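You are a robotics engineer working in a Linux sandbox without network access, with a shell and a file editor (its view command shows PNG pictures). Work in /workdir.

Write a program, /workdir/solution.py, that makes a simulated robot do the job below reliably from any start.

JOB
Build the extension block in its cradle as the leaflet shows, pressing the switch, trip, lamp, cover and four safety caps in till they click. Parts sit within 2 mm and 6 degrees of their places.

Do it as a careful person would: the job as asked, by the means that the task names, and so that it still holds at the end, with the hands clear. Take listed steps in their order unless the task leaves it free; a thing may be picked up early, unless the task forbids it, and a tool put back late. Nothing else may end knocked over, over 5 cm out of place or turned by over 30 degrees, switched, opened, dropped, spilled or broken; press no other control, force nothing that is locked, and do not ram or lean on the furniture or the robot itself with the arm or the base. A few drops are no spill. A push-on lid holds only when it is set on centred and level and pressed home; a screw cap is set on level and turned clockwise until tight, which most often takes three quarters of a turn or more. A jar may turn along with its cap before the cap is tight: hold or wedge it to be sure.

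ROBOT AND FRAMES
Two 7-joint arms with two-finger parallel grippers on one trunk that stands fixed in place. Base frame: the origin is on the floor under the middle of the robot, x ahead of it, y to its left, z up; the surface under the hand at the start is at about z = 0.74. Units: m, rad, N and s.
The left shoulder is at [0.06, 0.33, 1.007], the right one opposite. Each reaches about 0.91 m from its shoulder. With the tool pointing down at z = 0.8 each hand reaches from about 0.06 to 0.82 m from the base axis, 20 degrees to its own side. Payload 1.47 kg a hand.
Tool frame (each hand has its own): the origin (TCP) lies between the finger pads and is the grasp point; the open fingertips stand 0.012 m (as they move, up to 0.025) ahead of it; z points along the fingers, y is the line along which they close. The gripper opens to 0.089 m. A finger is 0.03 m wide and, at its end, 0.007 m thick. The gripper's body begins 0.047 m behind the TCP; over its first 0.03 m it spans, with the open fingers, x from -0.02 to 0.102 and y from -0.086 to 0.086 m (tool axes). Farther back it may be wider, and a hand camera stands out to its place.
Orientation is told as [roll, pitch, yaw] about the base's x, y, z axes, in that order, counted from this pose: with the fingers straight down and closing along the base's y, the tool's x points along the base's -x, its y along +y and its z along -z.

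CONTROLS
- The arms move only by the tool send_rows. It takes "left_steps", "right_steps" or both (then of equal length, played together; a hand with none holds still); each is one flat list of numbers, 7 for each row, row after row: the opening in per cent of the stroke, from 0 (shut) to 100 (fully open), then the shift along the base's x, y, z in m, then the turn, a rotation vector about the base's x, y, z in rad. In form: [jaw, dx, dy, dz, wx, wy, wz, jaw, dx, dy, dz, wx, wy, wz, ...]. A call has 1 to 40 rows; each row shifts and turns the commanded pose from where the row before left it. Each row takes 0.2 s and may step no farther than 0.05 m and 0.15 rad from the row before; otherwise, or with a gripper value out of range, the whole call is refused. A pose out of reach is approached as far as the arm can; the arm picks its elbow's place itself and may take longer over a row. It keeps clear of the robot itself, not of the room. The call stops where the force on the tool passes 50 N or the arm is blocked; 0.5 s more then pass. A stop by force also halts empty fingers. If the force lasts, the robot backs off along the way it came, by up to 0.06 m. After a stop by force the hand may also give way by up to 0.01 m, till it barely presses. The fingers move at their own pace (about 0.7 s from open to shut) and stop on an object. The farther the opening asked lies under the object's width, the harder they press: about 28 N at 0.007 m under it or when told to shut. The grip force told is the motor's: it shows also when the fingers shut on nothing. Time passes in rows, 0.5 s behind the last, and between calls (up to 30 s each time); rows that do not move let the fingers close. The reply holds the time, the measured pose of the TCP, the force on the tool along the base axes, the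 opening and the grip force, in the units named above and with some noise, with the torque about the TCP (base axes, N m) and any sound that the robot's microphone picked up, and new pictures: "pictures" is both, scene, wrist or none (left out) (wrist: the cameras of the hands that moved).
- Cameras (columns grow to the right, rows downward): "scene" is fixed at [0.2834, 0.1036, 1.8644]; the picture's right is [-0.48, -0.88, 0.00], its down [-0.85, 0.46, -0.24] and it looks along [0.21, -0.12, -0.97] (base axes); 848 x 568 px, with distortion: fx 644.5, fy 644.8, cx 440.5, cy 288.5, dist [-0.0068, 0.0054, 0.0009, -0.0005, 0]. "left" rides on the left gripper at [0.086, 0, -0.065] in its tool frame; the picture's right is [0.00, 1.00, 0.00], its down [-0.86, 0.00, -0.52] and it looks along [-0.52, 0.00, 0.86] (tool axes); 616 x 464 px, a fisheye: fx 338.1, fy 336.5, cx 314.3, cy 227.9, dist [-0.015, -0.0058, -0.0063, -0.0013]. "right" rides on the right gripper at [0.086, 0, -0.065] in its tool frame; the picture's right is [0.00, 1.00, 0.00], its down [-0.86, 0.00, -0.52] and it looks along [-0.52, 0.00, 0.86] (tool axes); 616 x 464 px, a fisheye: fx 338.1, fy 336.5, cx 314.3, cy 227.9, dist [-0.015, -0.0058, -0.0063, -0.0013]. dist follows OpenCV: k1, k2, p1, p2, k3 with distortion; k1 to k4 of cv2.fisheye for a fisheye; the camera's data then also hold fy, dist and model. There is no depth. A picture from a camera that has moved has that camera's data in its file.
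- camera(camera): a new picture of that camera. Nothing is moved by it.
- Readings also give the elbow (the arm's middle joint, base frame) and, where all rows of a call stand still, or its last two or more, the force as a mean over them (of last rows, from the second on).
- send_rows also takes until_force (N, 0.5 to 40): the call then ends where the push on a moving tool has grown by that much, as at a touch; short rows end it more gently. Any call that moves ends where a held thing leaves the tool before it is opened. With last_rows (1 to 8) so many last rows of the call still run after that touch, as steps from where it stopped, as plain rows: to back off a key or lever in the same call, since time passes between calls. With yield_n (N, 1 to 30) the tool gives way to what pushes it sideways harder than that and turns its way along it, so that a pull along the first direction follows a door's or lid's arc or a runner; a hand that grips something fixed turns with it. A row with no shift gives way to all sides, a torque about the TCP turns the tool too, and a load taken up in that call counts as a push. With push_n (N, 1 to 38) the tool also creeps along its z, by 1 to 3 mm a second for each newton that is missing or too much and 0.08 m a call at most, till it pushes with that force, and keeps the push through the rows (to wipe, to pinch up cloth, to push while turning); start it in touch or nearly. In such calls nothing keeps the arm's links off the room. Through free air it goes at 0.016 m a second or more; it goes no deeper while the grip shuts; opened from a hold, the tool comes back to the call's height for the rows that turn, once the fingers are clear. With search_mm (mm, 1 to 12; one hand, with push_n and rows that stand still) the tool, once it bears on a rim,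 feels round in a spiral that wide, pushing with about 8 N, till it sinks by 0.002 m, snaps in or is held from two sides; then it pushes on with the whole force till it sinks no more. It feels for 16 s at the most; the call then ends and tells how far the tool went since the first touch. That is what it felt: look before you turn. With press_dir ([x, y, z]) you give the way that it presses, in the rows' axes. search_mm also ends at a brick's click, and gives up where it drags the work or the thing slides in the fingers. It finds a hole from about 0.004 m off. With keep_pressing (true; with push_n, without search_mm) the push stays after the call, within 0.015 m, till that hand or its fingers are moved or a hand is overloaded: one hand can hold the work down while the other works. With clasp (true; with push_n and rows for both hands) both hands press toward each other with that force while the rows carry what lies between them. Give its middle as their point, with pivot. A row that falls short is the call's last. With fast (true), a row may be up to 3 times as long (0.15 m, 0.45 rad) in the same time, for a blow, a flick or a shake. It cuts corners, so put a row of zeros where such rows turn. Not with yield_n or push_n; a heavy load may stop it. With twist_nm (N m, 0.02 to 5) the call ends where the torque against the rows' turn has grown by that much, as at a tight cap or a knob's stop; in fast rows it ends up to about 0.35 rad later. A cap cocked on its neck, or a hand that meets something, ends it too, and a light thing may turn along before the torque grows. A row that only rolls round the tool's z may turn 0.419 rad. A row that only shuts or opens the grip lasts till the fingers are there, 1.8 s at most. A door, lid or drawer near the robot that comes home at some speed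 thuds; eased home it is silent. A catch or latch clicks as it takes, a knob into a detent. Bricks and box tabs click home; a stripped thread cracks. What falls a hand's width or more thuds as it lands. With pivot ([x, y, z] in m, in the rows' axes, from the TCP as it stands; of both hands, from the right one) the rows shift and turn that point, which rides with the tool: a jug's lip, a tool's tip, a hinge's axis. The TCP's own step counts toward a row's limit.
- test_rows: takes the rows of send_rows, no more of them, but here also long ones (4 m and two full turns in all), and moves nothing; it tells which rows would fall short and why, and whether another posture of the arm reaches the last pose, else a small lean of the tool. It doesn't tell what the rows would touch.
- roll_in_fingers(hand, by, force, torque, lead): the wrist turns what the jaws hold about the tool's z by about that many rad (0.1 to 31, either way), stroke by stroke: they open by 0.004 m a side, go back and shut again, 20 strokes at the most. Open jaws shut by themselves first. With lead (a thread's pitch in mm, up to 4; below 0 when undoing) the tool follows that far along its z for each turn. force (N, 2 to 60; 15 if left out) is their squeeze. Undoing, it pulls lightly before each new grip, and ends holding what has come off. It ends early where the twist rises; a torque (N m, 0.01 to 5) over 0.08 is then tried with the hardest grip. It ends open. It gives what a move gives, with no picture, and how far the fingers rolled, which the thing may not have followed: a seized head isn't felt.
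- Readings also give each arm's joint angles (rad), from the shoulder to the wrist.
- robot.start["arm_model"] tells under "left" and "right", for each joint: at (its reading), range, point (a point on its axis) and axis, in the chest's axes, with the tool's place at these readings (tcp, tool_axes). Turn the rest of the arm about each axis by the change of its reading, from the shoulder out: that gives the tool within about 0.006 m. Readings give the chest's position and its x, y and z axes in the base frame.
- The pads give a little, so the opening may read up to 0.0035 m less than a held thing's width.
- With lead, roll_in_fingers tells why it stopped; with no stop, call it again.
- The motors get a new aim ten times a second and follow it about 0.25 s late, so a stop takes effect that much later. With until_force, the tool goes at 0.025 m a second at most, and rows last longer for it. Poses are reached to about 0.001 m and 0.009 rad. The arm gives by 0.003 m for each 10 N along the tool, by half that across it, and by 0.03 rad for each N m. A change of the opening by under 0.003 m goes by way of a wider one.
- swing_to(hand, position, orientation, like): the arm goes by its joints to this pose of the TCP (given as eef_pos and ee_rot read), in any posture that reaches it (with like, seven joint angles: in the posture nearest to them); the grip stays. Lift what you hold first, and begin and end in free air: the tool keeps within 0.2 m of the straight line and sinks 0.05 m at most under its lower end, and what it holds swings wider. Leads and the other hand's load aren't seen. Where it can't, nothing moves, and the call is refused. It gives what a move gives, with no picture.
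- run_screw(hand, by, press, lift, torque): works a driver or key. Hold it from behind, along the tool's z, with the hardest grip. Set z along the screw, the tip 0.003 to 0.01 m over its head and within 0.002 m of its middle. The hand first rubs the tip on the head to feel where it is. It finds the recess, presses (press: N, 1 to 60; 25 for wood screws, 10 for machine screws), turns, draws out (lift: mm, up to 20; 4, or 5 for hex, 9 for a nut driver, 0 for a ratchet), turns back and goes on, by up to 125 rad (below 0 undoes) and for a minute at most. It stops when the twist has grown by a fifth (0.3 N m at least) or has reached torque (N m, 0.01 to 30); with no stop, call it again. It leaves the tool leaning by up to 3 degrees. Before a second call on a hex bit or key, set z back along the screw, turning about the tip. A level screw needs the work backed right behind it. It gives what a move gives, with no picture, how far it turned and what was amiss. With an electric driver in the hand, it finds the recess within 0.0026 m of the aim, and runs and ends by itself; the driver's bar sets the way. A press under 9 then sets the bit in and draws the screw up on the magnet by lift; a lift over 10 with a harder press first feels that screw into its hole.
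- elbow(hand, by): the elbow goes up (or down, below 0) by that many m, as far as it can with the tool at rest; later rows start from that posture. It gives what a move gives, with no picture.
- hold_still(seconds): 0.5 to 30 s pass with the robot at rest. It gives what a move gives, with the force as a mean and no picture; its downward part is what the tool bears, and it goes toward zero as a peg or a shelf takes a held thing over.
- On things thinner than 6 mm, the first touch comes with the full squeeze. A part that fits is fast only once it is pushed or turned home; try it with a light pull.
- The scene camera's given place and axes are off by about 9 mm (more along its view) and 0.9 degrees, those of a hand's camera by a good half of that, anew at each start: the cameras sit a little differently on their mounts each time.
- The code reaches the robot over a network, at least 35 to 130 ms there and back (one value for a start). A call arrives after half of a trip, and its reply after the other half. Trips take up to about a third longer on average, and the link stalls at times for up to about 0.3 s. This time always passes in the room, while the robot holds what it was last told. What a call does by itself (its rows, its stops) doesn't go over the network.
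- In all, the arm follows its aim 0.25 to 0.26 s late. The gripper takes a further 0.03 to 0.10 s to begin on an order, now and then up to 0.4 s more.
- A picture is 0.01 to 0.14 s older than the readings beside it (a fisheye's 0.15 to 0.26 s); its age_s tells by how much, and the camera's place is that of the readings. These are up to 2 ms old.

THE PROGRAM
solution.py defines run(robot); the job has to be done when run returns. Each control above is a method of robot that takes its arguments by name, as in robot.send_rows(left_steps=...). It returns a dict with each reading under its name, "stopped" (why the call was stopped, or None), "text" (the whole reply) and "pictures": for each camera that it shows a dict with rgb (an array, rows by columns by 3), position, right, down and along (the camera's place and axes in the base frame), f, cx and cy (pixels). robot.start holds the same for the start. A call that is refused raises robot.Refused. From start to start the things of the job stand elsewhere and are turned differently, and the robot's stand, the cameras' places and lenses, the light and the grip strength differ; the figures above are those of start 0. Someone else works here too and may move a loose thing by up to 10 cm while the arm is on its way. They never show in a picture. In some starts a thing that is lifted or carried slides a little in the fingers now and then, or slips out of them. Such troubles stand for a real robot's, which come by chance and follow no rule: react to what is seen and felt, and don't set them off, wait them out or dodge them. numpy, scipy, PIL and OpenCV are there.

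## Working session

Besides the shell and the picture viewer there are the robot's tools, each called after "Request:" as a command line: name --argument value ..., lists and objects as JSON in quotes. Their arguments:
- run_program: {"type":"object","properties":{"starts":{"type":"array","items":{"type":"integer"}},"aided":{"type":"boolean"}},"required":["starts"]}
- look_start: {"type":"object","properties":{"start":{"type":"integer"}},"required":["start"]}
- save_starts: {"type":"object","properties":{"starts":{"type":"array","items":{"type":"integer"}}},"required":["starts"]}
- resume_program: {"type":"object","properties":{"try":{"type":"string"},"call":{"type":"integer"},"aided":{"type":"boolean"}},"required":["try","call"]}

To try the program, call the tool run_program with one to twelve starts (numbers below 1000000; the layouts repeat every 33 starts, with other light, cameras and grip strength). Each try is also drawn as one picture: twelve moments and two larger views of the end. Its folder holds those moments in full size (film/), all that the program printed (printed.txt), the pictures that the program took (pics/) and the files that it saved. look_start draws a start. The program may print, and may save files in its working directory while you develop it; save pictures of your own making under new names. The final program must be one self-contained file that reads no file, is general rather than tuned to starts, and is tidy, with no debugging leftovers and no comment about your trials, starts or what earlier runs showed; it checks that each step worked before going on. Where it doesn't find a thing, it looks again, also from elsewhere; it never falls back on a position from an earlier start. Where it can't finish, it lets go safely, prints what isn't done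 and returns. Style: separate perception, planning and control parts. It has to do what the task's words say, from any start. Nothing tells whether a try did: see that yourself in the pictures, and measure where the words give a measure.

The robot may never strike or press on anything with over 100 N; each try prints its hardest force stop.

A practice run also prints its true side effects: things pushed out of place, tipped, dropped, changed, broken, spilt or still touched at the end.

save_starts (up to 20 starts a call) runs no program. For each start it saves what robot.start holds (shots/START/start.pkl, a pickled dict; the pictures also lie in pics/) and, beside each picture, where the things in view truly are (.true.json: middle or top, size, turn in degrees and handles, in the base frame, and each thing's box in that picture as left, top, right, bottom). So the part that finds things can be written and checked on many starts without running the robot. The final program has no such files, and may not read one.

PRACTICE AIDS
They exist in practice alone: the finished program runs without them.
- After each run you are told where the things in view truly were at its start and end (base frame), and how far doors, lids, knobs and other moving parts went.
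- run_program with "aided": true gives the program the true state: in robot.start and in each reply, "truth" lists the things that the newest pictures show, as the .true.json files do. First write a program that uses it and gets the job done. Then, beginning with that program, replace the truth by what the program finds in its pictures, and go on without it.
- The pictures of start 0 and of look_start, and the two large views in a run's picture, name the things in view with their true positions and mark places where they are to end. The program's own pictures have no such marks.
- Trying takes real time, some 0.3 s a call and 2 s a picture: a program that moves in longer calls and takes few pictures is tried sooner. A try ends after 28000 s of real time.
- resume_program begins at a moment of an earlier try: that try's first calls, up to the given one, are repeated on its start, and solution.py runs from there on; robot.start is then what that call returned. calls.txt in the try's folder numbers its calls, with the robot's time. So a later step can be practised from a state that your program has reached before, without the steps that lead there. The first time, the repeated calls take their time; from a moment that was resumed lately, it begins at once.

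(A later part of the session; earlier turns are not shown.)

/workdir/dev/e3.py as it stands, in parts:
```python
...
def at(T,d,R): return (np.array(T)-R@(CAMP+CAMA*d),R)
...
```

View /workdir/v/a.png

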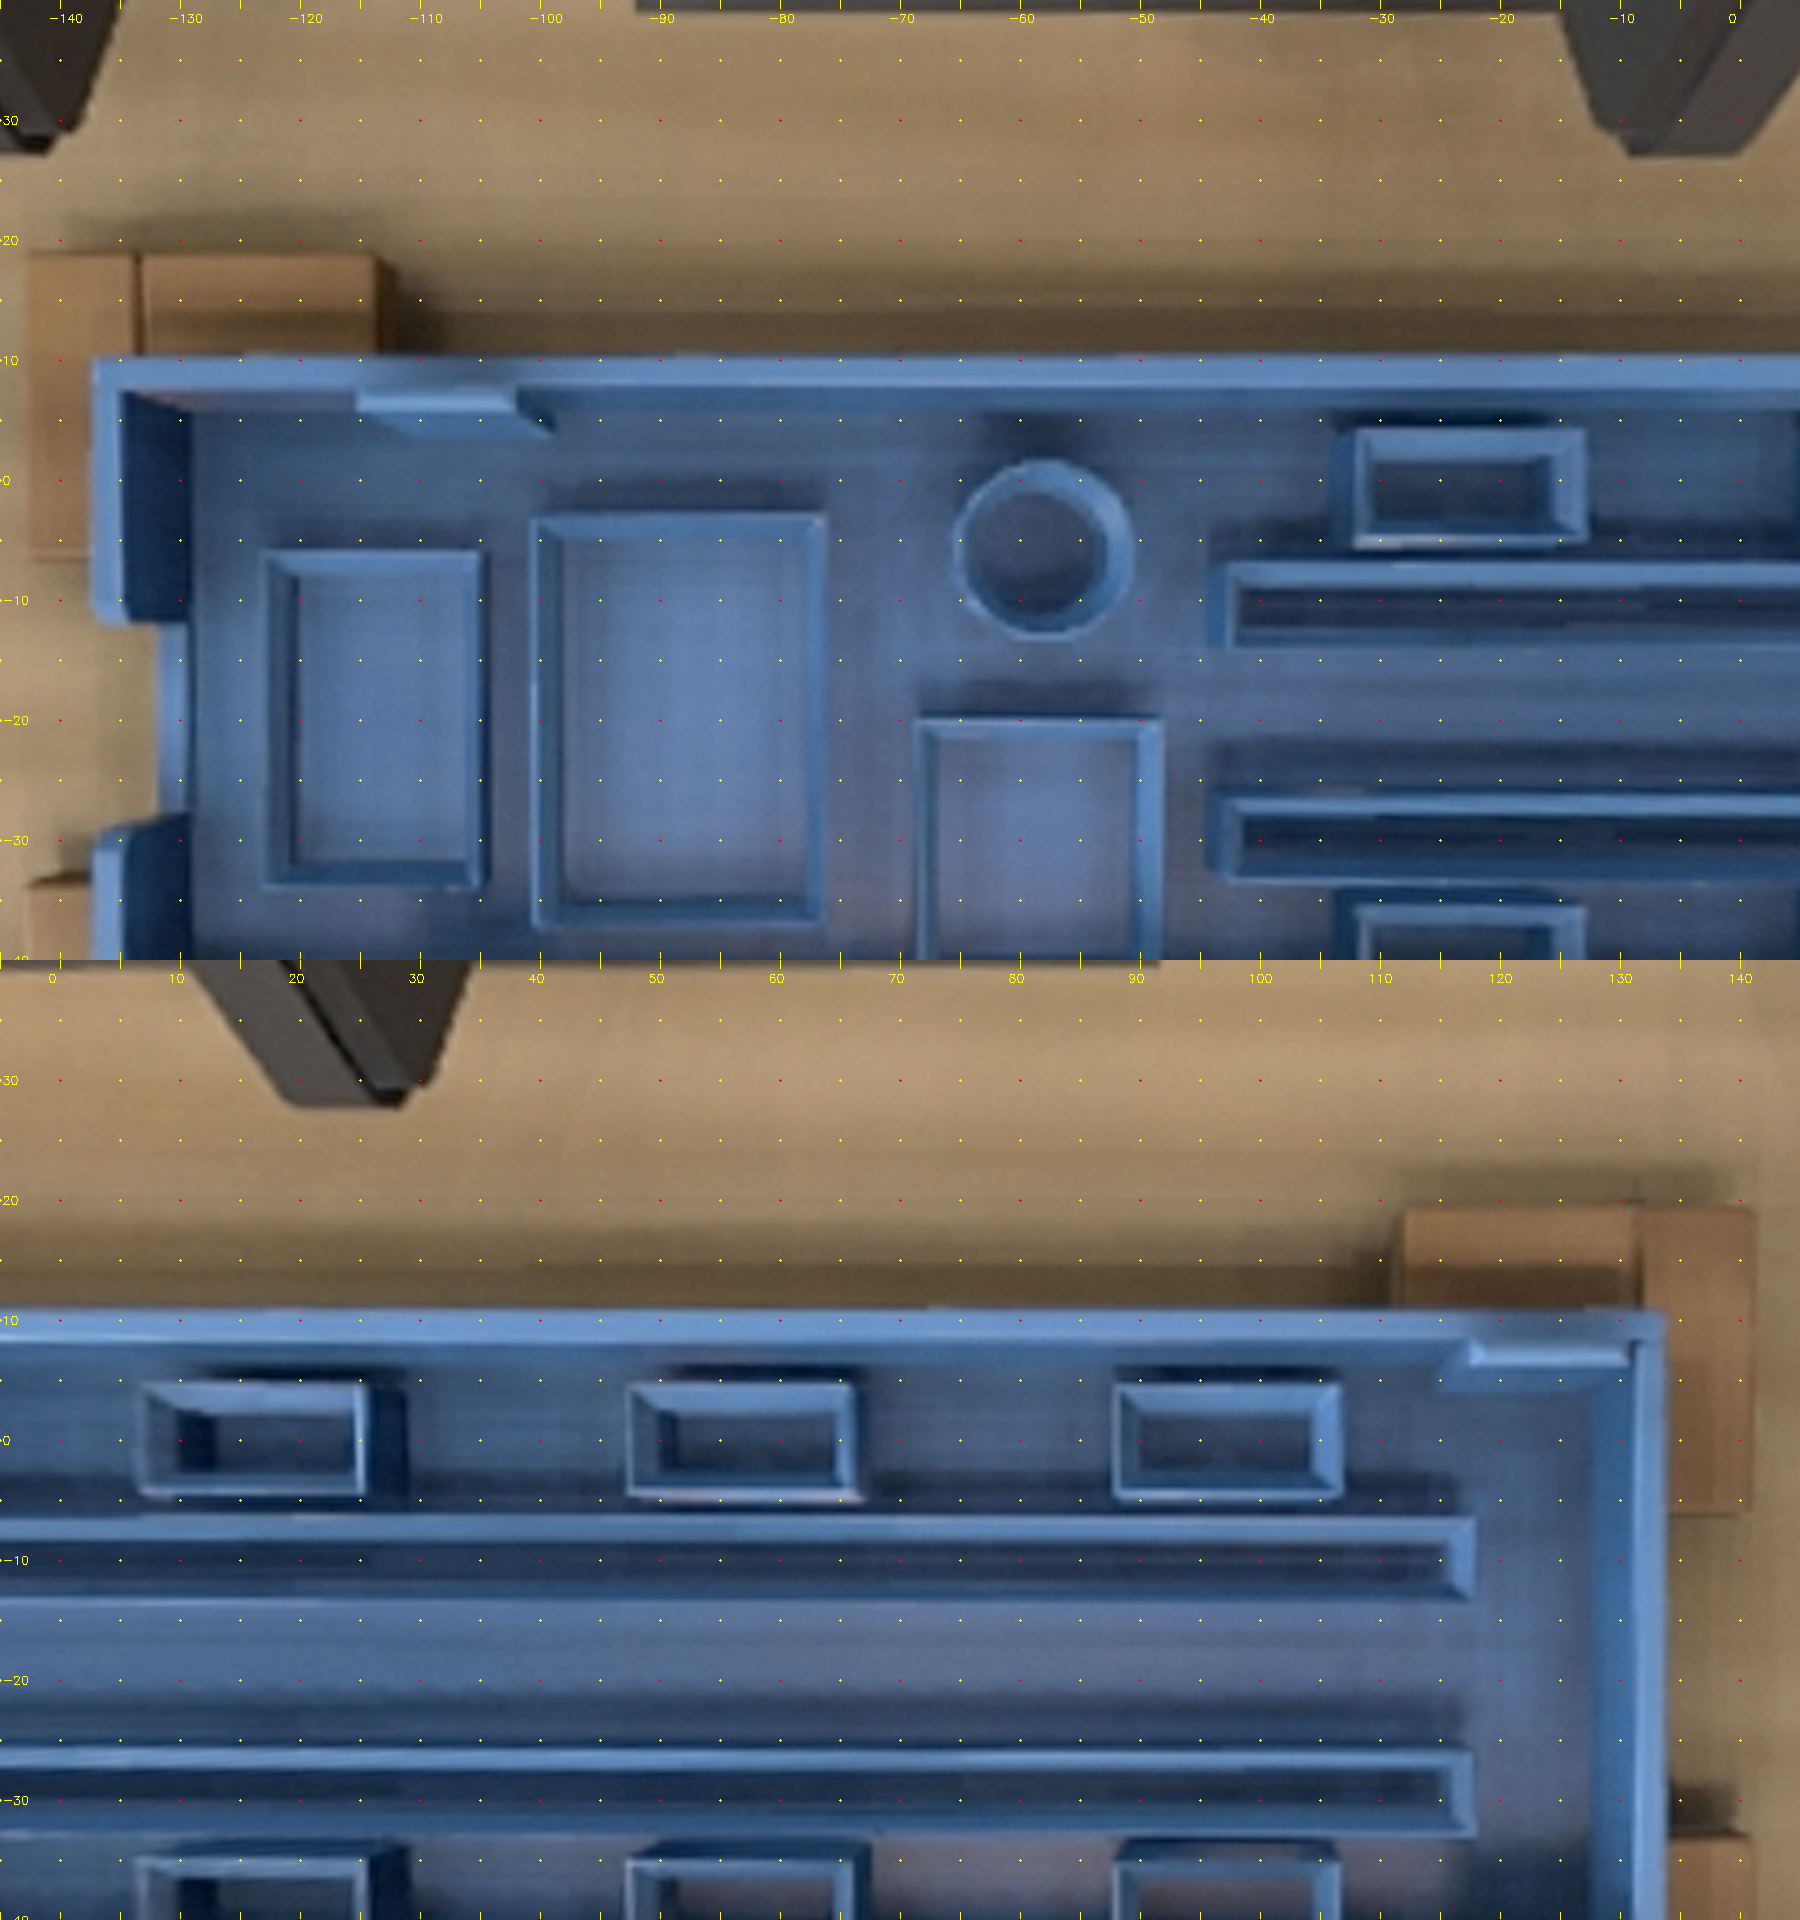

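```bash
cd /workdir; mkdir -p src; cat > src/10_geometry.py <<'E'
import itertools

import cv2
import numpy as np
from scipy.spatial import ConvexHull
from scipy.spatial.transform import Rotation

cv2.setNumThreads(1)

# ======================================================================================
# Geometry: poses (4 x 4 matrices) and shapes made of convex solids
# ======================================================================================

MM = 0.001
X, Y, Z = np.eye(3)


def pose_of(rotation=None, position=(0, 0, 0)):
    pose = np.eye(4)
    if rotation is not None:
        pose[:3, :3] = rotation
    pose[:3, 3] = position
    return pose


def turn(vector):
    """Rotation matrix of a rotation vector."""
    return cv2.Rodrigues(np.asarray(vector, float))[0]


def turn_between(start, end):
    """Rotation vector (outer axes) that takes the attitude of one pose to another's."""
    return Rotation.from_matrix(end[:3, :3] @ start[:3, :3].T).as_rotvec()


def inverse(pose):
    return pose_of(pose[:3, :3].T, -pose[:3, 3] @ pose[:3, :3])


def apply(pose, points):
    return points @ pose[:3, :3].T + pose[:3, 3]


def shifted(pose, shift):
    return pose_of(pose[:3, :3], pose[:3, 3] + shift)


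def nudged(pose, step):
    """The pose shifted by step[:3] and turned about its own origin by step[3:]."""
    return pose_of(turn(step[3:]) @ pose[:3, :3], pose[:3, 3] + step[:3])


def step_between(start, end):
    return np.r_[end[:3, 3] - start[:3, 3], turn_between(start, end)]


def norm(vectors):
    return np.sqrt(np.sum(np.square(vectors), axis=-1))


def unit(vectors):
    return vectors / np.maximum(norm(vectors), 1e-12)[..., None]


def perpendicular(direction):
    return unit(np.cross(direction, np.eye(3)[np.argmin(np.abs(direction))]))


def shortest_turn(start, end):
    """Smallest rotation that takes one unit vector to another."""
    axis = np.cross(start, end)
    angle = np.arctan2(norm(axis), start @ end)
    return turn(angle * (unit(axis) if norm(axis) > 1e-9 else perpendicular(start)))


class Solid:
    """A convex solid of one colour; its corners are given in millimetres."""

    def __init__(self, colour, corners):
        self.colour = colour
        self.corners = np.asarray(corners, float) * MM
        hull = ConvexHull(self.corners)
        alike = hull.equations[:, :3] @ hull.equations[:, :3].T > 1 - 1e-7
        first, face_of = np.unique(alike.argmax(axis=1), return_inverse=True)
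        self.planes = hull.equations[first]
        self.edges = [(*self.corners[np.delete(hull.simplices[a], k)], face_of[a], face_of[b])
                      for a, neighbours in enumerate(hull.neighbors)
                      for k, b in enumerate(neighbours) if face_of[a] < face_of[b]]

    def skin(self, pitch):
        """Rows of (point, normal, area), spread evenly over the faces."""
        rows = []
        for plane in self.planes:
            face = self.corners[np.abs(self.corners @ plane[:3] + plane[3]) < 1e-6]
            along = unit(face[1:] - face[0])[np.argmin(norm(face[1:] - face[0]))]
            axes = np.array([along, np.cross(plane[:3], along)])
            flat = (face - face[0]) @ axes.T
            low, size = flat.min(axis=0), np.ptp(flat, axis=0)
            counts = np.ceil(size / pitch - 0.01).astype(int).clip(1)
            grid = np.array(list(itertools.product(*[(np.arange(n) + 0.5) / n for n in counts])))
            points = face[0] + (low + grid * size) @ axes
            for point in points[(points @ self.planes[:, :3].T + self.planes[:, 3]).max(axis=1) < 1e-6]:
                rows.append([*point, *plane[:3], np.prod(size / counts)])
        return np.array(rows)


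def box(colour, x, y, z, taper=(0, 0)):
    """A box; a plain number is a centred size, a pair a range. The top may be drawn in."""
    x, y = [(-s / 2, s / 2) if np.isscalar(s) else s for s in (x, y)]
    return Solid(colour, [(x[i] + (1 - 2 * i) * k * taper[0], y[j] + (1 - 2 * j) * k * taper[1], z[k])
                          for i, j, k in itertools.product((0, 1), repeat=3)])


def rod(colour, profile, at=(0, 0), sides=20, axis="z"):
    """A round solid from (height, diameter) pairs along the z or x axis."""
    angles = (np.arange(sides) + 0.5) * 2 * np.pi / sides
    scale = 1 / (1 + np.cos(np.pi / sides))
    corners = np.array([(at[0] + d * scale * np.cos(a), at[1] + d * scale * np.sin(a), h)
                        for h, d in profile for a in angles])
    return Solid(colour, corners if axis == "z" else corners[:, [2, 0, 1]])


class Shape:
    """A union of solids, sampled along its edges and over its skin."""

    def __init__(self, solids, pitch=2.5):
        self.solids = solids
        self.pitch = pitch * MM
        self.planes = np.vstack([s.planes for s in solids])
        self.first_plane = np.cumsum([0] + [len(s.planes) for s in solids[:-1]])
        self.corners = np.vstack([s.corners for s in solids])
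        self.low, self.high = self.corners.min(axis=0), self.corners.max(axis=0)
        self.radius = norm(self.corners).max()
        self.colours = sorted({s.colour for s in solids})
        self._sample_edges()
        self._sample_skin()

    def _sample_edges(self):
        points, tangents, faces = [], [], []
        for solid, first in zip(self.solids, self.first_plane):
            for start, end, a, b in solid.edges:
                count = max(1, round(norm(end - start) / self.pitch))
                for share in (np.arange(count) + 0.5) / count:
                    points.append(start + share * (end - start))
                    tangents.append(unit(end - start))
                    faces.append((first + a, first + b))
        points, tangents, faces = np.array(points), np.array(tangents), np.array(faces)
        normals = self.planes[faces, :3]
        angles = (np.arange(24) + 0.5) * np.pi / 12
        ring = (np.cos(angles)[:, None] * normals[:, None, 0]
                + np.sin(angles)[:, None] * np.cross(tangents, normals[:, 0])[:, None])
        free = np.array([self.distance(points + 0.05 * MM * ring[:, k]) > 0 for k in range(len(angles))]).T
        crease = (free.sum(axis=1) >= 3) & (free.sum(axis=1) != len(angles) // 2)
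        smooth = np.sum(normals[:, 0] * normals[:, 1], axis=1) > 0.84
        keep = crease | (smooth & (free.sum(axis=1) >= len(angles) // 2))
        self.edge_points, self.edge_tangents, self.edge_faces = points[keep], tangents[keep], faces[keep]
        self.edge_normals, self.edge_smooth = normals[keep], smooth[keep]
        self.edge_outward = unit(np.sum(ring * free[..., None], axis=1))[keep]

    def _sample_skin(self):
        skins = [s.skin(self.pitch) for s in self.solids]
        colours = np.concatenate([[s.colour] * len(skin) for s, skin in zip(self.solids, skins)])
        skin = np.vstack(skins)
        keep = self.distance(skin[:, :3] + 0.02 * MM * skin[:, 3:6]) > 0
        self.skin_points, self.skin_normals, self.skin_areas = skin[keep, :3], skin[keep, 3:6], skin[keep, 6]
        self.skin_colours = colours[keep]

    def distance(self, points):
        """Signed distance of points from the shape (never too large)."""
        heights = points @ self.planes[:, :3].T + self.planes[:, 3]
        return np.maximum.reduceat(heights, self.first_plane, axis=1).min(axis=1)

    def crosses(self, eye, points, until=1.0):
        """Whether the line from the eye to each point (`until` times as far) meets the shape."""
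        height = (self.planes[:, :3] @ eye + self.planes[:, 3]).astype(np.float32)
        rate = (points - eye).astype(np.float32) @ self.planes[:, :3].T.astype(np.float32)
        rate[rate == 0] = 1e-12
        share = -height / rate
        enters = np.maximum.reduceat(np.where(rate < 0, share, 0), self.first_plane, axis=1)
        leaves = np.minimum.reduceat(np.where(rate > 0, share, until), self.first_plane, axis=1)
        return (np.maximum(enters, 0) < np.minimum(leaves, until)).any(axis=1)


E
cat > src/20_models.py <<'E'
# ======================================================================================
# What the things look like (millimetres, z up from each thing's foot)
# ======================================================================================

(MAT, WOOD, PAD, BLUE, BLACK, SLATE, GREY, WHITE,
 ORANGE, BRASS, YELLOW, RED, GREEN, HOLE) = range(14)
BOTH = (-1, 1)


def pocket(x, y, length, width, top, floor=2.2, wall=1.7):
    """The four chamfered walls of a pocket in the lower shell."""
    signs = np.array([(-1, -1), (1, -1), (1, 1), (-1, 1), (-1, -1)])
    outer = np.array([x, y]) + signs * np.array([length, width]) / 2
    inner = outer - signs * wall
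    return [Solid(BLUE, [(*ring[k], z) for k in (i, i + 1)
                         for ring, z in ((outer, floor), (outer, top), (inner, floor), (inner, top - wall))])
            for i in range(4)]


OUTLETS = (-22, 18, 58, 98)
SHELL = Shape(
    [box(BLUE, 264, 58, (0, 2.2)), box(BLUE, (129.8, 132), 58, (0, 12))]
    + [box(BLUE, 264, sorted((26.8 * s, 29 * s)), (0, 12)) for s in BOTH]
    + [box(BLUE, (-132, -129.8), sorted((8.3 * s, 29 * s)), (0, 12)) for s in BOTH]
    + [box(BLUE, (x - 6, x + 6), sorted((24.9 * s, 26.5 * s)), (2.2, 19)) for s in BOTH for x in (-104, 120)]
    + pocket(-113, 0, 18, 28, 6) + pocket(-88, 0, 24, 34, 7) + pocket(-58, -11, 20, 22, 7)
    + [rod(BLUE, [(2.2, 14.8), (9, 14.8)], at=(-58, 14))]
    + [wall for s in BOTH for wall in pocket(38, 9.5 * s, 160.5, 7, 7)]
    + [wall for s in BOTH for x in OUTLETS for wall in pocket(x, 19.5 * s, 18.4, 9.5, 9)], pitch=4)

RAIL = Shape([box(BRASS, 156, 3, (0, 12))]
             + [box(BRASS, (x - 5, x + 5), sorted((1.5 * s, 3 * s)), (9, 15))
                for x in (-60, -20, 20, 60) for s in BOTH], pitch=3)
TERMINAL = Shape([box(WHITE, 14, 24, (0, 14))]
                 + [rod(BRASS, [(14, 4.8), (14.6, 4.8)], at=(3.5 * a, 5.5 * b), sides=12) for a in BOTH for b in BOTH]
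                 + [rod(HOLE, [(-7.1, 4), (7.1, 4)], at=(5.5 * s, 6), sides=12, axis="x") for s in BOTH], pitch=2)
ENTRY = Shape([box(SLATE, 4, 15.6, (0, 18))]
              + [box(SLATE, sorted((2 * s, 4.3 * s)), 22, (0, 18)) for s in BOTH]
              + [rod(HOLE, [(-4.4, 7.4), (4.4, 7.4)], at=(0, 9), sides=12, axis="x")], pitch=2)
SWITCH = Shape([box(BLACK, 20, 30, (0, 26)), box(RED, 17, 27, (26, 31)), box(RED, 17, 27, (31, 33), (1.5, 1.5))])
TRIP = Shape([box(BLACK, 16, 18, (0, 25)), rod(YELLOW, [(25, 8.5), (31.5, 8.5), (33, 6)], sides=16)], pitch=2)
LAMP = Shape([rod(GREEN, [(0, 10), (25, 10)], sides=16),
              rod(GREEN, [(25, 8.4), (29.5, 8.4), (32, 4.5)], sides=16)], pitch=2)
INSERT = Shape([box(GREY, 34, 45, (15, 25)), box(GREY, 30, 41, (25, 29))]
               + [box(GREY, 14, sorted((17 * s, 22 * s)), (0, 15)) for s in BOTH]
               + [rod(HOLE, [(14.9, 6.4), (29.1, 6.4)], at=(0, 9.5 * s), sides=12) for s in BOTH], pitch=3)
CAP = Shape([rod(ORANGE, [(12, 29), (14, 29)], sides=28), box(ORANGE, 6, 24, (14, 26))]
            + [rod(ORANGE, [(0, 2), (2, 4), (12, 4)], at=(0, 9.5 * s), sides=12) for s in BOTH], pitch=2)
COVER_BARS = ((-132, -97), (-79, -37.5), (-6.5, 2.5), (33.5, 42.5), (73.5, 82.5), (113.5, 132))
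COVER = Shape([box(WHITE, x, 58, (13.8, 16)) for x in COVER_BARS]
              + [box(WHITE, 264, sorted((21 * s, 29 * s)), (13.8, 16)) for s in BOTH]
              + [box(WHITE, (-97, -79), sorted((14 * s, 29 * s)), (13.8, 16)) for s in BOTH]
              + [box(WHITE, 264, sorted((26.8 * s, 29 * s)), (0, 16)) for s in BOTH]
              + [box(WHITE, sorted((129.8 * s, 132 * s)), 58, (0, 16)) for s in BOTH]
              + [rod(HOLE, [(13.7, d), (16.1, d)], at=(-58, y), sides=12) for y, d in ((14, 9.5), (-11, 9.5))], pitch=5)

# One finger: y outward from the face of its pad, z back from its tip (negative).
FINGER = Shape([box(BLACK, 32, (0, 6), (-40, 0))], pitch=2)


def fingertip_lead(opening):
    """How far the linkage puts the fingertips ahead of the tool's origin at an opening."""
    return np.sqrt(0.055 ** 2 - (opening / 2 - 0.009) ** 2) - 0.0299


def finger_poses(opening):
    """The two fingers' poses in the tool frame."""
    return [pose_of(np.diag([s, s, 1.0]), (0, s * opening / 2, fingertip_lead(opening))) for s in BOTH]


E
cat > src/30_view.py <<'E'
# ======================================================================================
# Perception: pictures, and fitting shapes to their edges
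# ======================================================================================

NOMINAL_MOUNT = pose_of(turn([-0.4257, -0.4255, 1.5276]), (0.0863, 0, -0.0646))


def sample(image, pixels):
    """Bilinear samples of an image at an array of (column, row) places."""
    flat = pixels.reshape(-1, 2).astype(np.float32)
    count = len(flat)
    flat = np.resize(flat, (count // 1024 + 1, 1024, 2))
    values = cv2.remap(image, flat, None, cv2.INTER_LINEAR, borderMode=cv2.BORDER_REPLICATE)
    return values.reshape(-1, *image.shape[2:])[:count].reshape(*pixels.shape[:-1], *image.shape[2:])


class Lens:
    """The equidistant fisheye model of a hand camera."""

    def __init__(self, picture):
        self.focal = np.array([picture["f"], picture.get("fy", picture["f"])])
        self.centre = np.array([picture["cx"], picture["cy"]])
        self.terms = np.r_[np.asarray(picture["dist"], float)[3::-1], 1.0]
        self.size = np.array(picture["rgb"].shape[1::-1])

    def project(self, points):
        off_axis = np.hypot(points[..., 0], points[..., 1]) + 1e-12
        angle = np.minimum(np.arctan2(off_axis, points[..., 2]), 1.3)
        return points[..., :2] * (angle * np.polyval(self.terms, angle ** 2) / off_axis)[..., None] \
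            * self.focal + self.centre

    def rays(self, pixels):
        flat = (pixels - self.centre) / self.focal
        bent = norm(flat) + 1e-12
        angle = bent
        for _ in range(6):
            angle = bent / np.polyval(self.terms, angle ** 2)
        return np.concatenate([flat * (np.sin(angle) / bent)[..., None], np.cos(angle)[..., None]], axis=-1)

    def covers(self, pixels, margin=3):
        inside = ((pixels > margin) & (pixels < self.size - 1 - margin)).all(axis=-1)
        return inside & (norm((pixels - self.centre) / self.focal) < 0.96)


class View:
    """One picture of a hand camera, with the tool's pose and opening at that moment."""

    def __init__(self, picture, tool, opening, mount):
        self.lens = Lens(picture)
        self.rgb = np.asarray(picture["rgb"], np.uint8)
        self.tool, self.opening = tool, opening
        self.set_mount(mount)

    def set_mount(self, mount):
        self.camera = self.tool @ mount
        self.eye = self.camera[:3, 3]

    def project(self, points):
        return self.lens.project((points - self.eye) @ self.camera[:3, :3])

    def rays(self, pixels):
        return self.lens.rays(pixels) @ self.camera[:3, :3].T

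    def on_level(self, pixels, height):
        """Where the pixels' rays meet a level plane."""
        rays = self.rays(pixels)
        return self.eye + rays * ((height - self.eye[2]) / np.minimum(rays[..., 2:], -1e-3))

    def fingers(self):
        return [(FINGER, self.tool @ pose) for pose in finger_poses(self.opening)]

    def hidden(self, points, blockers):
        """Which points lie behind one of the (shape, pose) blockers."""
        hidden = np.zeros(len(points), bool)
        sights = unit(points - self.eye)
        for shape, pose in blockers:
            towards = pose[:3, 3] - self.eye
            near = np.flatnonzero(norm(np.cross(sights, towards)) < shape.radius)
            if len(near):
                back = inverse(pose)
                hidden[near] |= shape.crosses(apply(back, self.eye), apply(back, points[near]))
        return hidden


class Edges:
    """The edges of a posed shape that one view shows, and how far the picture's edges lie off."""

    def __init__(self, view, shape, pose, blockers=(), outline_only=False):
        self.view, self.shape = view, shape
        eye = apply(inverse(pose), view.eye)
        sights = unit(eye - shape.edge_points)
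        facing = np.einsum("nkj,nj->nk", shape.edge_normals, sights) > 0
        rim = facing[:, 0] != facing[:, 1]
        keep = rim if outline_only else np.where(shape.edge_smooth, rim, facing.any(axis=1))
        keep = keep & (norm(np.cross(sights, shape.edge_tangents)) > 0.3)
        keep &= view.lens.covers(view.project(apply(pose, shape.edge_points)))
        index = np.flatnonzero(keep)
        if outline_only:
            aside = unit(np.cross(sights[index], shape.edge_tangents[index]))
            aside *= np.sign(np.sum(aside * shape.edge_normals[index].sum(axis=1), axis=1))[:, None]
            index = index[~shape.crosses(eye, shape.edge_points[index] + 0.6 * MM * aside, until=9.0)]
        else:
            index = index[~shape.crosses(eye, shape.edge_points[index] + 0.1 * MM * shape.edge_outward[index])]
        self.index = index[~view.hidden(apply(pose, shape.edge_points[index]), blockers)]

    def locate(self, pose):
        """Places the edges in the picture. `rates` tells pixels outward per metre of shift."""
        shape, index, view = self.shape, self.index, self.view
        self.points = apply(pose, shape.edge_points[index])
        pixels = view.project(self.points + 1e-4 * np.vstack([np.zeros(3), np.eye(3)])[:, None])
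        self.pixels = pixels[0]
        slopes = (pixels[1:] - pixels[0]) / 1e-4
        self.along = unit(np.einsum("jnk,nj->nk", slopes, shape.edge_tangents[index] @ pose[:3, :3].T))
        across = self.along[:, ::-1] * (1, -1)
        rates = np.einsum("jnk,nk->nj", slopes, across)
        outward = shape.edge_normals[index].sum(axis=1) @ pose[:3, :3].T
        signs = np.where(np.sum(rates * outward, axis=1) < 0, -1.0, 1.0)[:, None]
        self.across, self.rates = across * signs, rates * signs

    def _profiles(self, image, offsets):
        lines = self.pixels[:, None] + offsets[:, None] * self.across[:, None]
        sides = np.array([-1.2, 0, 1.2])[:, None, None, None] * self.along[:, None]
        return sample(image, lines + sides).mean(axis=0)

    def match_outline(self, likeness, reach):
        """Finds where a map of the shape's colours falls off, within `reach` pixels."""
        band = 4
        offsets = np.arange(-reach - band, reach + band + 1.0)
        sums = np.cumsum(self._profiles(likeness, offsets), axis=1)
        inside = (sums[:, band:-band] - sums[:, :-2 * band]) / band
        outside = (sums[:, 2 * band:] - sums[:, band:-band]) / band
        places = offsets[band:-band] + 0.5
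        self._choose(np.maximum(inside - outside, 0), places, reach)
        self.weights = np.clip((self.strengths - 0.15) / 0.4, 0, 1)

    def match_contrast(self, reach):
        """Finds the nearest clear change of colour, within `reach` pixels."""
        offsets = np.arange(-reach - 1, reach + 1.01, 0.5)
        profiles = self._profiles(self.view.smooth, offsets)
        self._choose(norm(profiles[:, 2:] - profiles[:, :-2]), offsets[1:-1], 0.8 * reach)
        self.weights = np.clip((self.strengths - 0.015) / 0.06, 0, 1)

    def _choose(self, response, places, spread):
        middle = response[:, 1:-1]
        peaks = (middle >= response[:, :-2]) & (middle > response[:, 2:])
        best = np.argmax(peaks * np.sqrt(middle) * np.exp(-0.5 * (places[1:-1] / spread) ** 2), axis=1)
        rows = np.arange(len(best))
        before, peak, after = (response[rows, best + k] for k in range(3))
        bend = np.minimum(before - 2 * peak + after, -1e-9)
        self.misses = places[best + 1] + (places[1] - places[0]) * np.clip(0.5 * (before - after) / bend, -1, 1)
        self.strengths = peak * peaks[rows, best]

    def slopes(self, centre):
        """Change of each edge's place per shift of the shape and turn about the centre."""
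        return np.hstack([self.rates, np.cross(self.points - centre, self.rates)])


def robust_solve(slopes, misses, weights, scale, stiffness, pull=0.0):
    """Least squares that ignores outliers, with a spring of that stiffness towards `pull`."""
    step = np.zeros(slopes.shape[1])
    spring = stiffness @ (step + pull)
    for width in (3 * scale, 1.5 * scale, scale, scale):
        share = weights / (1 + ((misses - slopes @ step) / width) ** 2) ** 2 / scale ** 2
        step = np.linalg.solve(slopes.T @ (slopes * share[:, None]) + stiffness, slopes.T @ (share * misses) + spring)
    return step


def stiffness_of(shift, angle):
    """Spring for a pose that is known to about that shift and angle (numbers or triples)."""
    return np.diag(1 / np.r_[np.broadcast_to(shift, 3), np.broadcast_to(angle, 3)] ** 2)


E
cat > dev/core.py <<'E'
import glob,sys,os,pickle,time
os.environ.setdefault('OMP_NUM_THREADS','1'); os.environ.setdefault('OPENBLAS_NUM_THREADS','1')
for _f in sorted(glob.glob('/workdir/src/*.py')): exec(compile(open(_f).read(),_f,'exec'))
np.set_printoptions(precision=3,suppress=True,linewidth=200)
_R0=np.diag([-1.,1,-1])
def toolpose(last,h): return pose_of(Rotation.from_euler('xyz',last[h+'_ee_rot']).as_matrix()@_R0,last[h+'_eef_pos'])
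def campose(p):
    M=np.array([p['right'],p['down'],p['along']]).T
    u,_,vt=np.linalg.svd(M); return pose_of(u@vt,p['position'])
def load(r): return pickle.load(open(f'/workdir/runs/{r}/log.pkl','rb'))
def mkview(e,mount=NOMINAL_MOUNT,mode='tool'):
    tag,h,o,last=e; p=o['pictures'][h]
    T=toolpose(last,h) if mode=='tool' else campose(p)@inverse(NOMINAL_MOUNT)
    v=View(p,T,last[h+'_width'],mount); v.tag=tag; v.hand=h; v.truth=o.get('truth'); v.last=last; v.pic=p
    if not hasattr(View,'smooth'): v.smooth=cv2.GaussianBlur(np.log(v.rgb.astype(np.float32)+20),(0,0),0.6)
    return v
def overlay(view,bodies,S=4,pad=15,box=None,gamma=0.7,block=True,res=False):
    P=[];ED=[]
    for sh,po in bodies:
        e=Edges(view,sh,po,([b for b in view.fingers() if sh is not FINGER]+[b for b in bodies if b[1] is not po]) if block else ()); e.locate(po); P.append(e.pixels); ED.append(e)
    A=np.vstack(P)
    if box is None:
        if len(A)==0: return np.zeros((10,10,3),np.uint8)
        lo=np.maximum(A.min(0)-pad,0).astype(int); hi=np.minimum(A.max(0)+pad,view.lens.size).astype(int)
    else: lo=np.array(box[:2]); hi=np.array(box[2:])
    im=view.rgb[lo[1]:hi[1],lo[0]:hi[0],::-1]
    im=cv2.resize((255*(im/255.)**gamma).astype(np.uint8),None,fx=S,fy=S,interpolation=cv2.INTER_CUBIC)
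    for k,e in enumerate(ED):
        for q,a in zip(e.pixels,e.along):
            u=(q-lo+0.5)*S-0.5; d=a*S*0.5
            cv2.line(im,tuple(((u-d)*16).astype(int)),tuple(((u+d)*16).astype(int)),[(0,0,255),(255,0,255),(0,255,255),(0,255,0)][k%4],1,cv2.LINE_AA,4)
    return np.ascontiguousarray(im[::-1,::-1])
def tile(ims,out,W=1900):
    rows=[];cur=[];w=0
    for i in ims:
        i=i[:,:W]
        if w+i.shape[1]>W and cur: rows.append(cur);cur=[];w=0
        cur.append(i);w+=i.shape[1]
    rows.append(cur)
    R=[]
    for r in rows:
        H=max(i.shape[0] for i in r); a=np.hstack([cv2.copyMakeBorder(i,0,H-i.shape[0],0,0,0) for i in r]); R.append(a)
    W=max(a.shape[1] for a in R)
    cv2.imwrite(out,np.vstack([cv2.copyMakeBorder(a,0,0,0,W-a.shape[1],0) for a in R]))
E
cat > dev/t1.py <<'E'
import time; t0=time.time()
exec(open('dev/core.py').read()); print(time.time()-t0,len(SHELL.edge_points),len(SHELL.planes))
L=load('003_start0')
M=NOMINAL_MOUNT@pose_of(turn([-0.005,-0.0025,0.0025]),[-0.0003,-0.0011,0.0146])
V=[mkview(e,M) for e in L]
B=pose_of(turn([0,0,-np.pi/2]),[0.5233,-0.0743,0.749])
tile([overlay(V[5],[(SHELL,B)],3),overlay(V[12],[(SHELL,B)],2),overlay(V[5],V[5].fingers(),3,box=(50,290,210,464),gamma=0.45),overlay(V[5],V[5].fingers(),3,box=(440,290,600,464),gamma=0.45)],'v/a.png')
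E
python3 dev/t1.py
```

```text
3.265615463256836 2606 394
```

View /workdir/v/a.png

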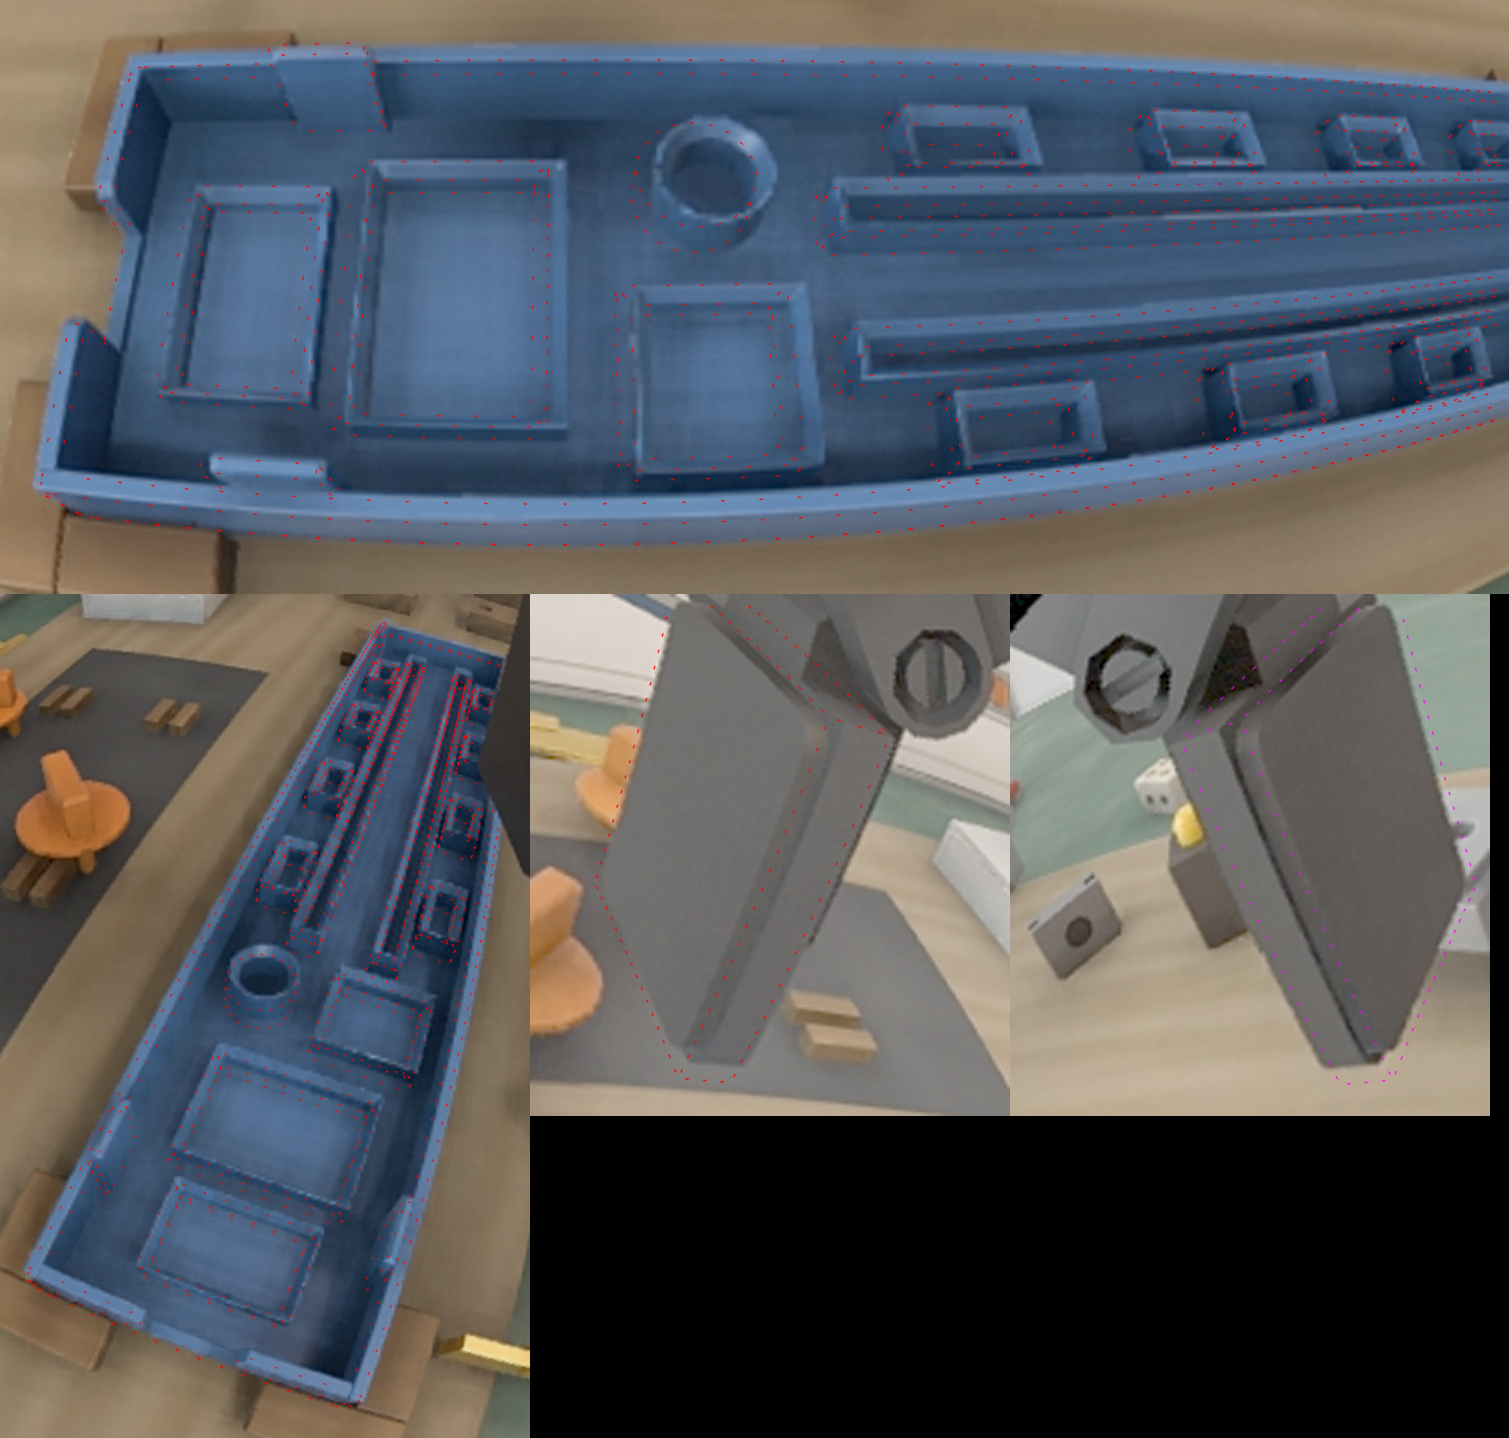

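```bash
cd /workdir; cat > dev/dimfit.py <<'E'
def corner_links(shape):
    off=np.cumsum([0]+[len(s.corners) for s in shape.solids]); tab={}
    for k,(s,f) in enumerate(zip(shape.solids,shape.first_plane)):
        for a,b,fa,fb in s.edges:
            tab.setdefault((f+fa,f+fb),[]).append((off[k]+np.argmin(norm(s.corners-a)),off[k]+np.argmin(norm(s.corners-b))))
    A=[];B=[];S=[]
    for p,fs in zip(shape.edge_points,shape.edge_faces):
        best=None
        for a,b in tab[tuple(fs)]:
            ca,cb=shape.corners[a],shape.corners[b]; s=np.clip((p-ca)@(cb-ca)/((cb-ca)@(cb-ca)),0,1); d=norm(ca+s*(cb-ca)-p)
            if best is None or d<best[0]: best=(d,a,b,s)
        A.append(best[1]);B.append(best[2]);S.append(best[3])
    return np.array(A),np.array(B),np.array(S)[:,None]
def dimfit(build,P,groups,pitch,iters=5,reaches=(3,2.5,2,1.5,1.5,1.5,1.5,1.5),fingers=True,stiff=(0.005,0.05),viewstiff=None,sig=1.5):
    """groups: list of [pose, [views]]"""
    P=dict(P); keys=list(P)
    for it in range(iters):
        sh=Shape(build(**P),pitch); A,B,S=corner_links(sh); D=[]
        for k in keys:
            Q=dict(P);Q[k]+=0.01; d=(np.vstack([s.corners for s in build(**Q)])-sh.corners)/0.01
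            D.append(d[A]*(1-S)+d[B]*S)
        D=np.array(D)
        nv=sum(len(g[1]) for g in groups) if viewstiff else 0
        n=len(keys)+6*len(groups)+6*nv; J=[];r=[];w=[]; vi=0
        for gi,g in enumerate(groups):
            for v in g[1]:
                e=Edges(v,sh,g[0],v.fingers() if fingers else ()); 
                if len(e.index)==0: vi+=1; continue
                e.locate(g[0]); e.match_contrast(reaches[it])
                j=np.zeros((len(e.index),n),np.float32); j[:,:len(keys)]=np.einsum('knj,nj->nk',D[:,e.index],e.rates@g[0][:3,:3])
                o=len(keys)+6*gi; j[:,o:o+6]=e.slopes(g[0][:3,3])
                if viewstiff: o=len(keys)+6*len(groups)+6*vi; j[:,o:o+6]=-e.slopes(v.eye); vi+=1
                J.append(j);r.append(e.misses);w.append(e.weights)
        J=np.vstack(J);r=np.concatenate(r);w=np.concatenate(w)
        K=np.diag(np.r_[np.full(len(keys),1/(sig*0.3)**2),np.tile(np.diag(stiffness_of(*stiff)),len(groups)),np.tile(np.diag(stiffness_of(*viewstiff)),nv) if viewstiff else []])
        x=robust_solve(J,r,w,0.6,K)
        for i,k in enumerate(keys): P[k]+=x[i]
        vi=0
        for gi,g in enumerate(groups):
            g[0]=nudged(g[0],x[len(keys)+6*gi:][:6])
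            if viewstiff:
                for v in g[1]:
                    v.camera=nudged(v.camera,x[len(keys)+6*len(groups)+6*vi:][:6]); v.eye=v.camera[:3,3]; vi+=1
        res=r-J@x
    print('rms',np.median(abs(res[w>0.5])).round(3),'inl',np.mean(abs(res[w>0.5])<0.7).round(2),', '.join(f'{k}={v:.2f}' for k,v in P.items()))
    return P,Shape(build(**P),pitch)
def fit1(v,sh,pose,reaches=(6,4,3,2,1.5,1.5),block=True):
    for R in reaches:
        e=Edges(v,sh,pose,v.fingers() if block else ()); e.locate(pose); e.match_contrast(R)
        pose=nudged(pose,robust_solve(e.slopes(pose[:3,3]),e.misses,e.weights,R/3,stiffness_of(0.002,0.01)))
    return pose
E
cat > dev/t2.py <<'E'
exec(open('dev/core.py').read()); exec(open('dev/dimfit.py').read())
L=load('003_start0')
M=NOMINAL_MOUNT@pose_of(turn([-0.005,-0.0025,0.0025]),[-0.0003,-0.0011,0.0146])
V=[mkview(e,M) for e in L][:14]; del V[10]
B=pose_of(turn([0,0,-np.pi/2]),[0.5233,-0.0743,0.749])
def build(W,H,t,f,nw,nz,tx0,tx1,tw,ty0,ty1,th,ax,al,aw,ah,bx,bl,bw,bh,cx,cy,cl,cw,ch,lx,ly,ld,lh,gx,gy,gl,gw,gh,ox,op,oy,ol,ow,oh,wl,wd):
    def pk(x,y,l,w,top):
        signs = np.array([(-1, -1), (1, -1), (1, 1), (-1, 1), (-1, -1)])
        outer = np.array([x, y]) + signs * np.array([l, w]) / 2
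        inner = outer - signs * wl
        return [Solid(BLUE, [(*ring[k], z) for k in (i, i + 1) for ring, z in ((outer, f), (outer, top), (inner, f), (inner, top - wd))]) for i in range(4)]
    return ([box(BLUE, 264, W, (0, f)), box(BLUE, (132-t, 132), W, (0, H))]
    + [box(BLUE, 264, sorted(((W/2-t) * s, W/2 * s)), (0, H)) for s in BOTH]
    + [box(BLUE, (-132, t-132), sorted((nw * s, W/2 * s)), (0, H)) for s in BOTH]+[box(BLUE, (-132, t-132), W, (0, nz))]
    + [box(BLUE, (x - tw, x + tw), sorted((ty0 * s, ty1 * s)), (f, th)) for s in BOTH for x in (tx0, tx1)]
    + pk(ax, 0, al,aw,ah) + pk(bx, 0, bl,bw,bh) + pk(cx,cy,cl,cw,ch)
    + [rod(BLUE, [(f, ld), (lh, ld)], at=(lx, ly))]
    + [wall for s in BOTH for wall in pk(gx,gy * s, gl,gw,gh)]
    + [wall for s in BOTH for i in range(4) for wall in pk(ox+op*i, oy * s, ol,ow,oh)])
P=dict(W=58,H=12,t=2.2,f=2.2,nw=8.3,nz=3,tx0=-104,tx1=120,tw=6,ty0=24.9,ty1=26.5,th=17,ax=-113,al=18,aw=28,ah=6,bx=-88,bl=24,bw=34,bh=7,cx=-58,cy=-11,cl=20,cw=22,ch=7,lx=-58,ly=14,ld=14.8,lh=9,gx=38,gy=9.5,gl=160.5,gw=7,gh=7,ox=-22,op=40,oy=19.5,ol=18.4,ow=9.5,oh=9,wl=1.7,wd=1.7)
G=[[fit1(v,SHELL,B),[v]] for v in V]
P,sh=dimfit(build,P,G,3,iters=8)
for g in G: print(step_between(B,g[0])*1000)
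tile([overlay(G[i][1][0],[(sh,G[i][0])],3) for i in (5,7,2)],'v/a.png')
E
python3 dev/t2.py
```

```text
rms 0.275 inl 0.83 W=58.08, H=15.12, t=2.58, f=2.51, nw=8.28, nz=3.76, tx0=-103.96, tx1=121.95, tw=5.98, ty0=24.11, ty1=26.08, th=18.97, ax=-112.82, al=18.34, aw=28.57, ah=5.98, bx=-86.98, bl=24.68, bw=34.57, bh=7.19, cx=-56.91, cy=-11.03, cl=20.62, cw=22.65, ch=7.30, lx=-57.06, ly=13.97, ld=14.91, lh=10.10, gx=38.02, gy=9.50, gl=160.45, gw=7.35, gh=9.67, ox=-21.92, op=39.97, oy=19.47, ol=18.80, ow=9.25, oh=9.12, wl=1.93, wd=1.74
[-0.408 -0.037  0.614 -1.782 -0.543  1.091]
[-0.271 -0.442  0.473 -2.061 -4.675  1.653]
[-0.201 -1.021  0.571 -0.045 -3.925  0.949]
[-0.216 -0.259  0.807 -0.485 -3.     1.869]
[-0.069 -0.474  0.399  0.55  -6.556  0.868]
[-0.162 -1.001  0.369  0.463 -0.206  1.45 ]
[-0.237 -0.157  0.735 -0.517 -0.838  2.199]
[-0.27  -0.509  0.722  0.861 -2.355  1.193]
[-0.358 -0.861  0.508  0.524 -3.736  0.264]
[-0.048 -0.375  0.865  0.597 -5.784  0.242]
[-0.414 -0.145  0.448 -0.718 -4.208  0.149]
[-0.195 -0.824  0.502 -2.279  0.552 -0.137]
[-0.617 -0.791  0.775 -4.557 -2.842  1.64 ]
```

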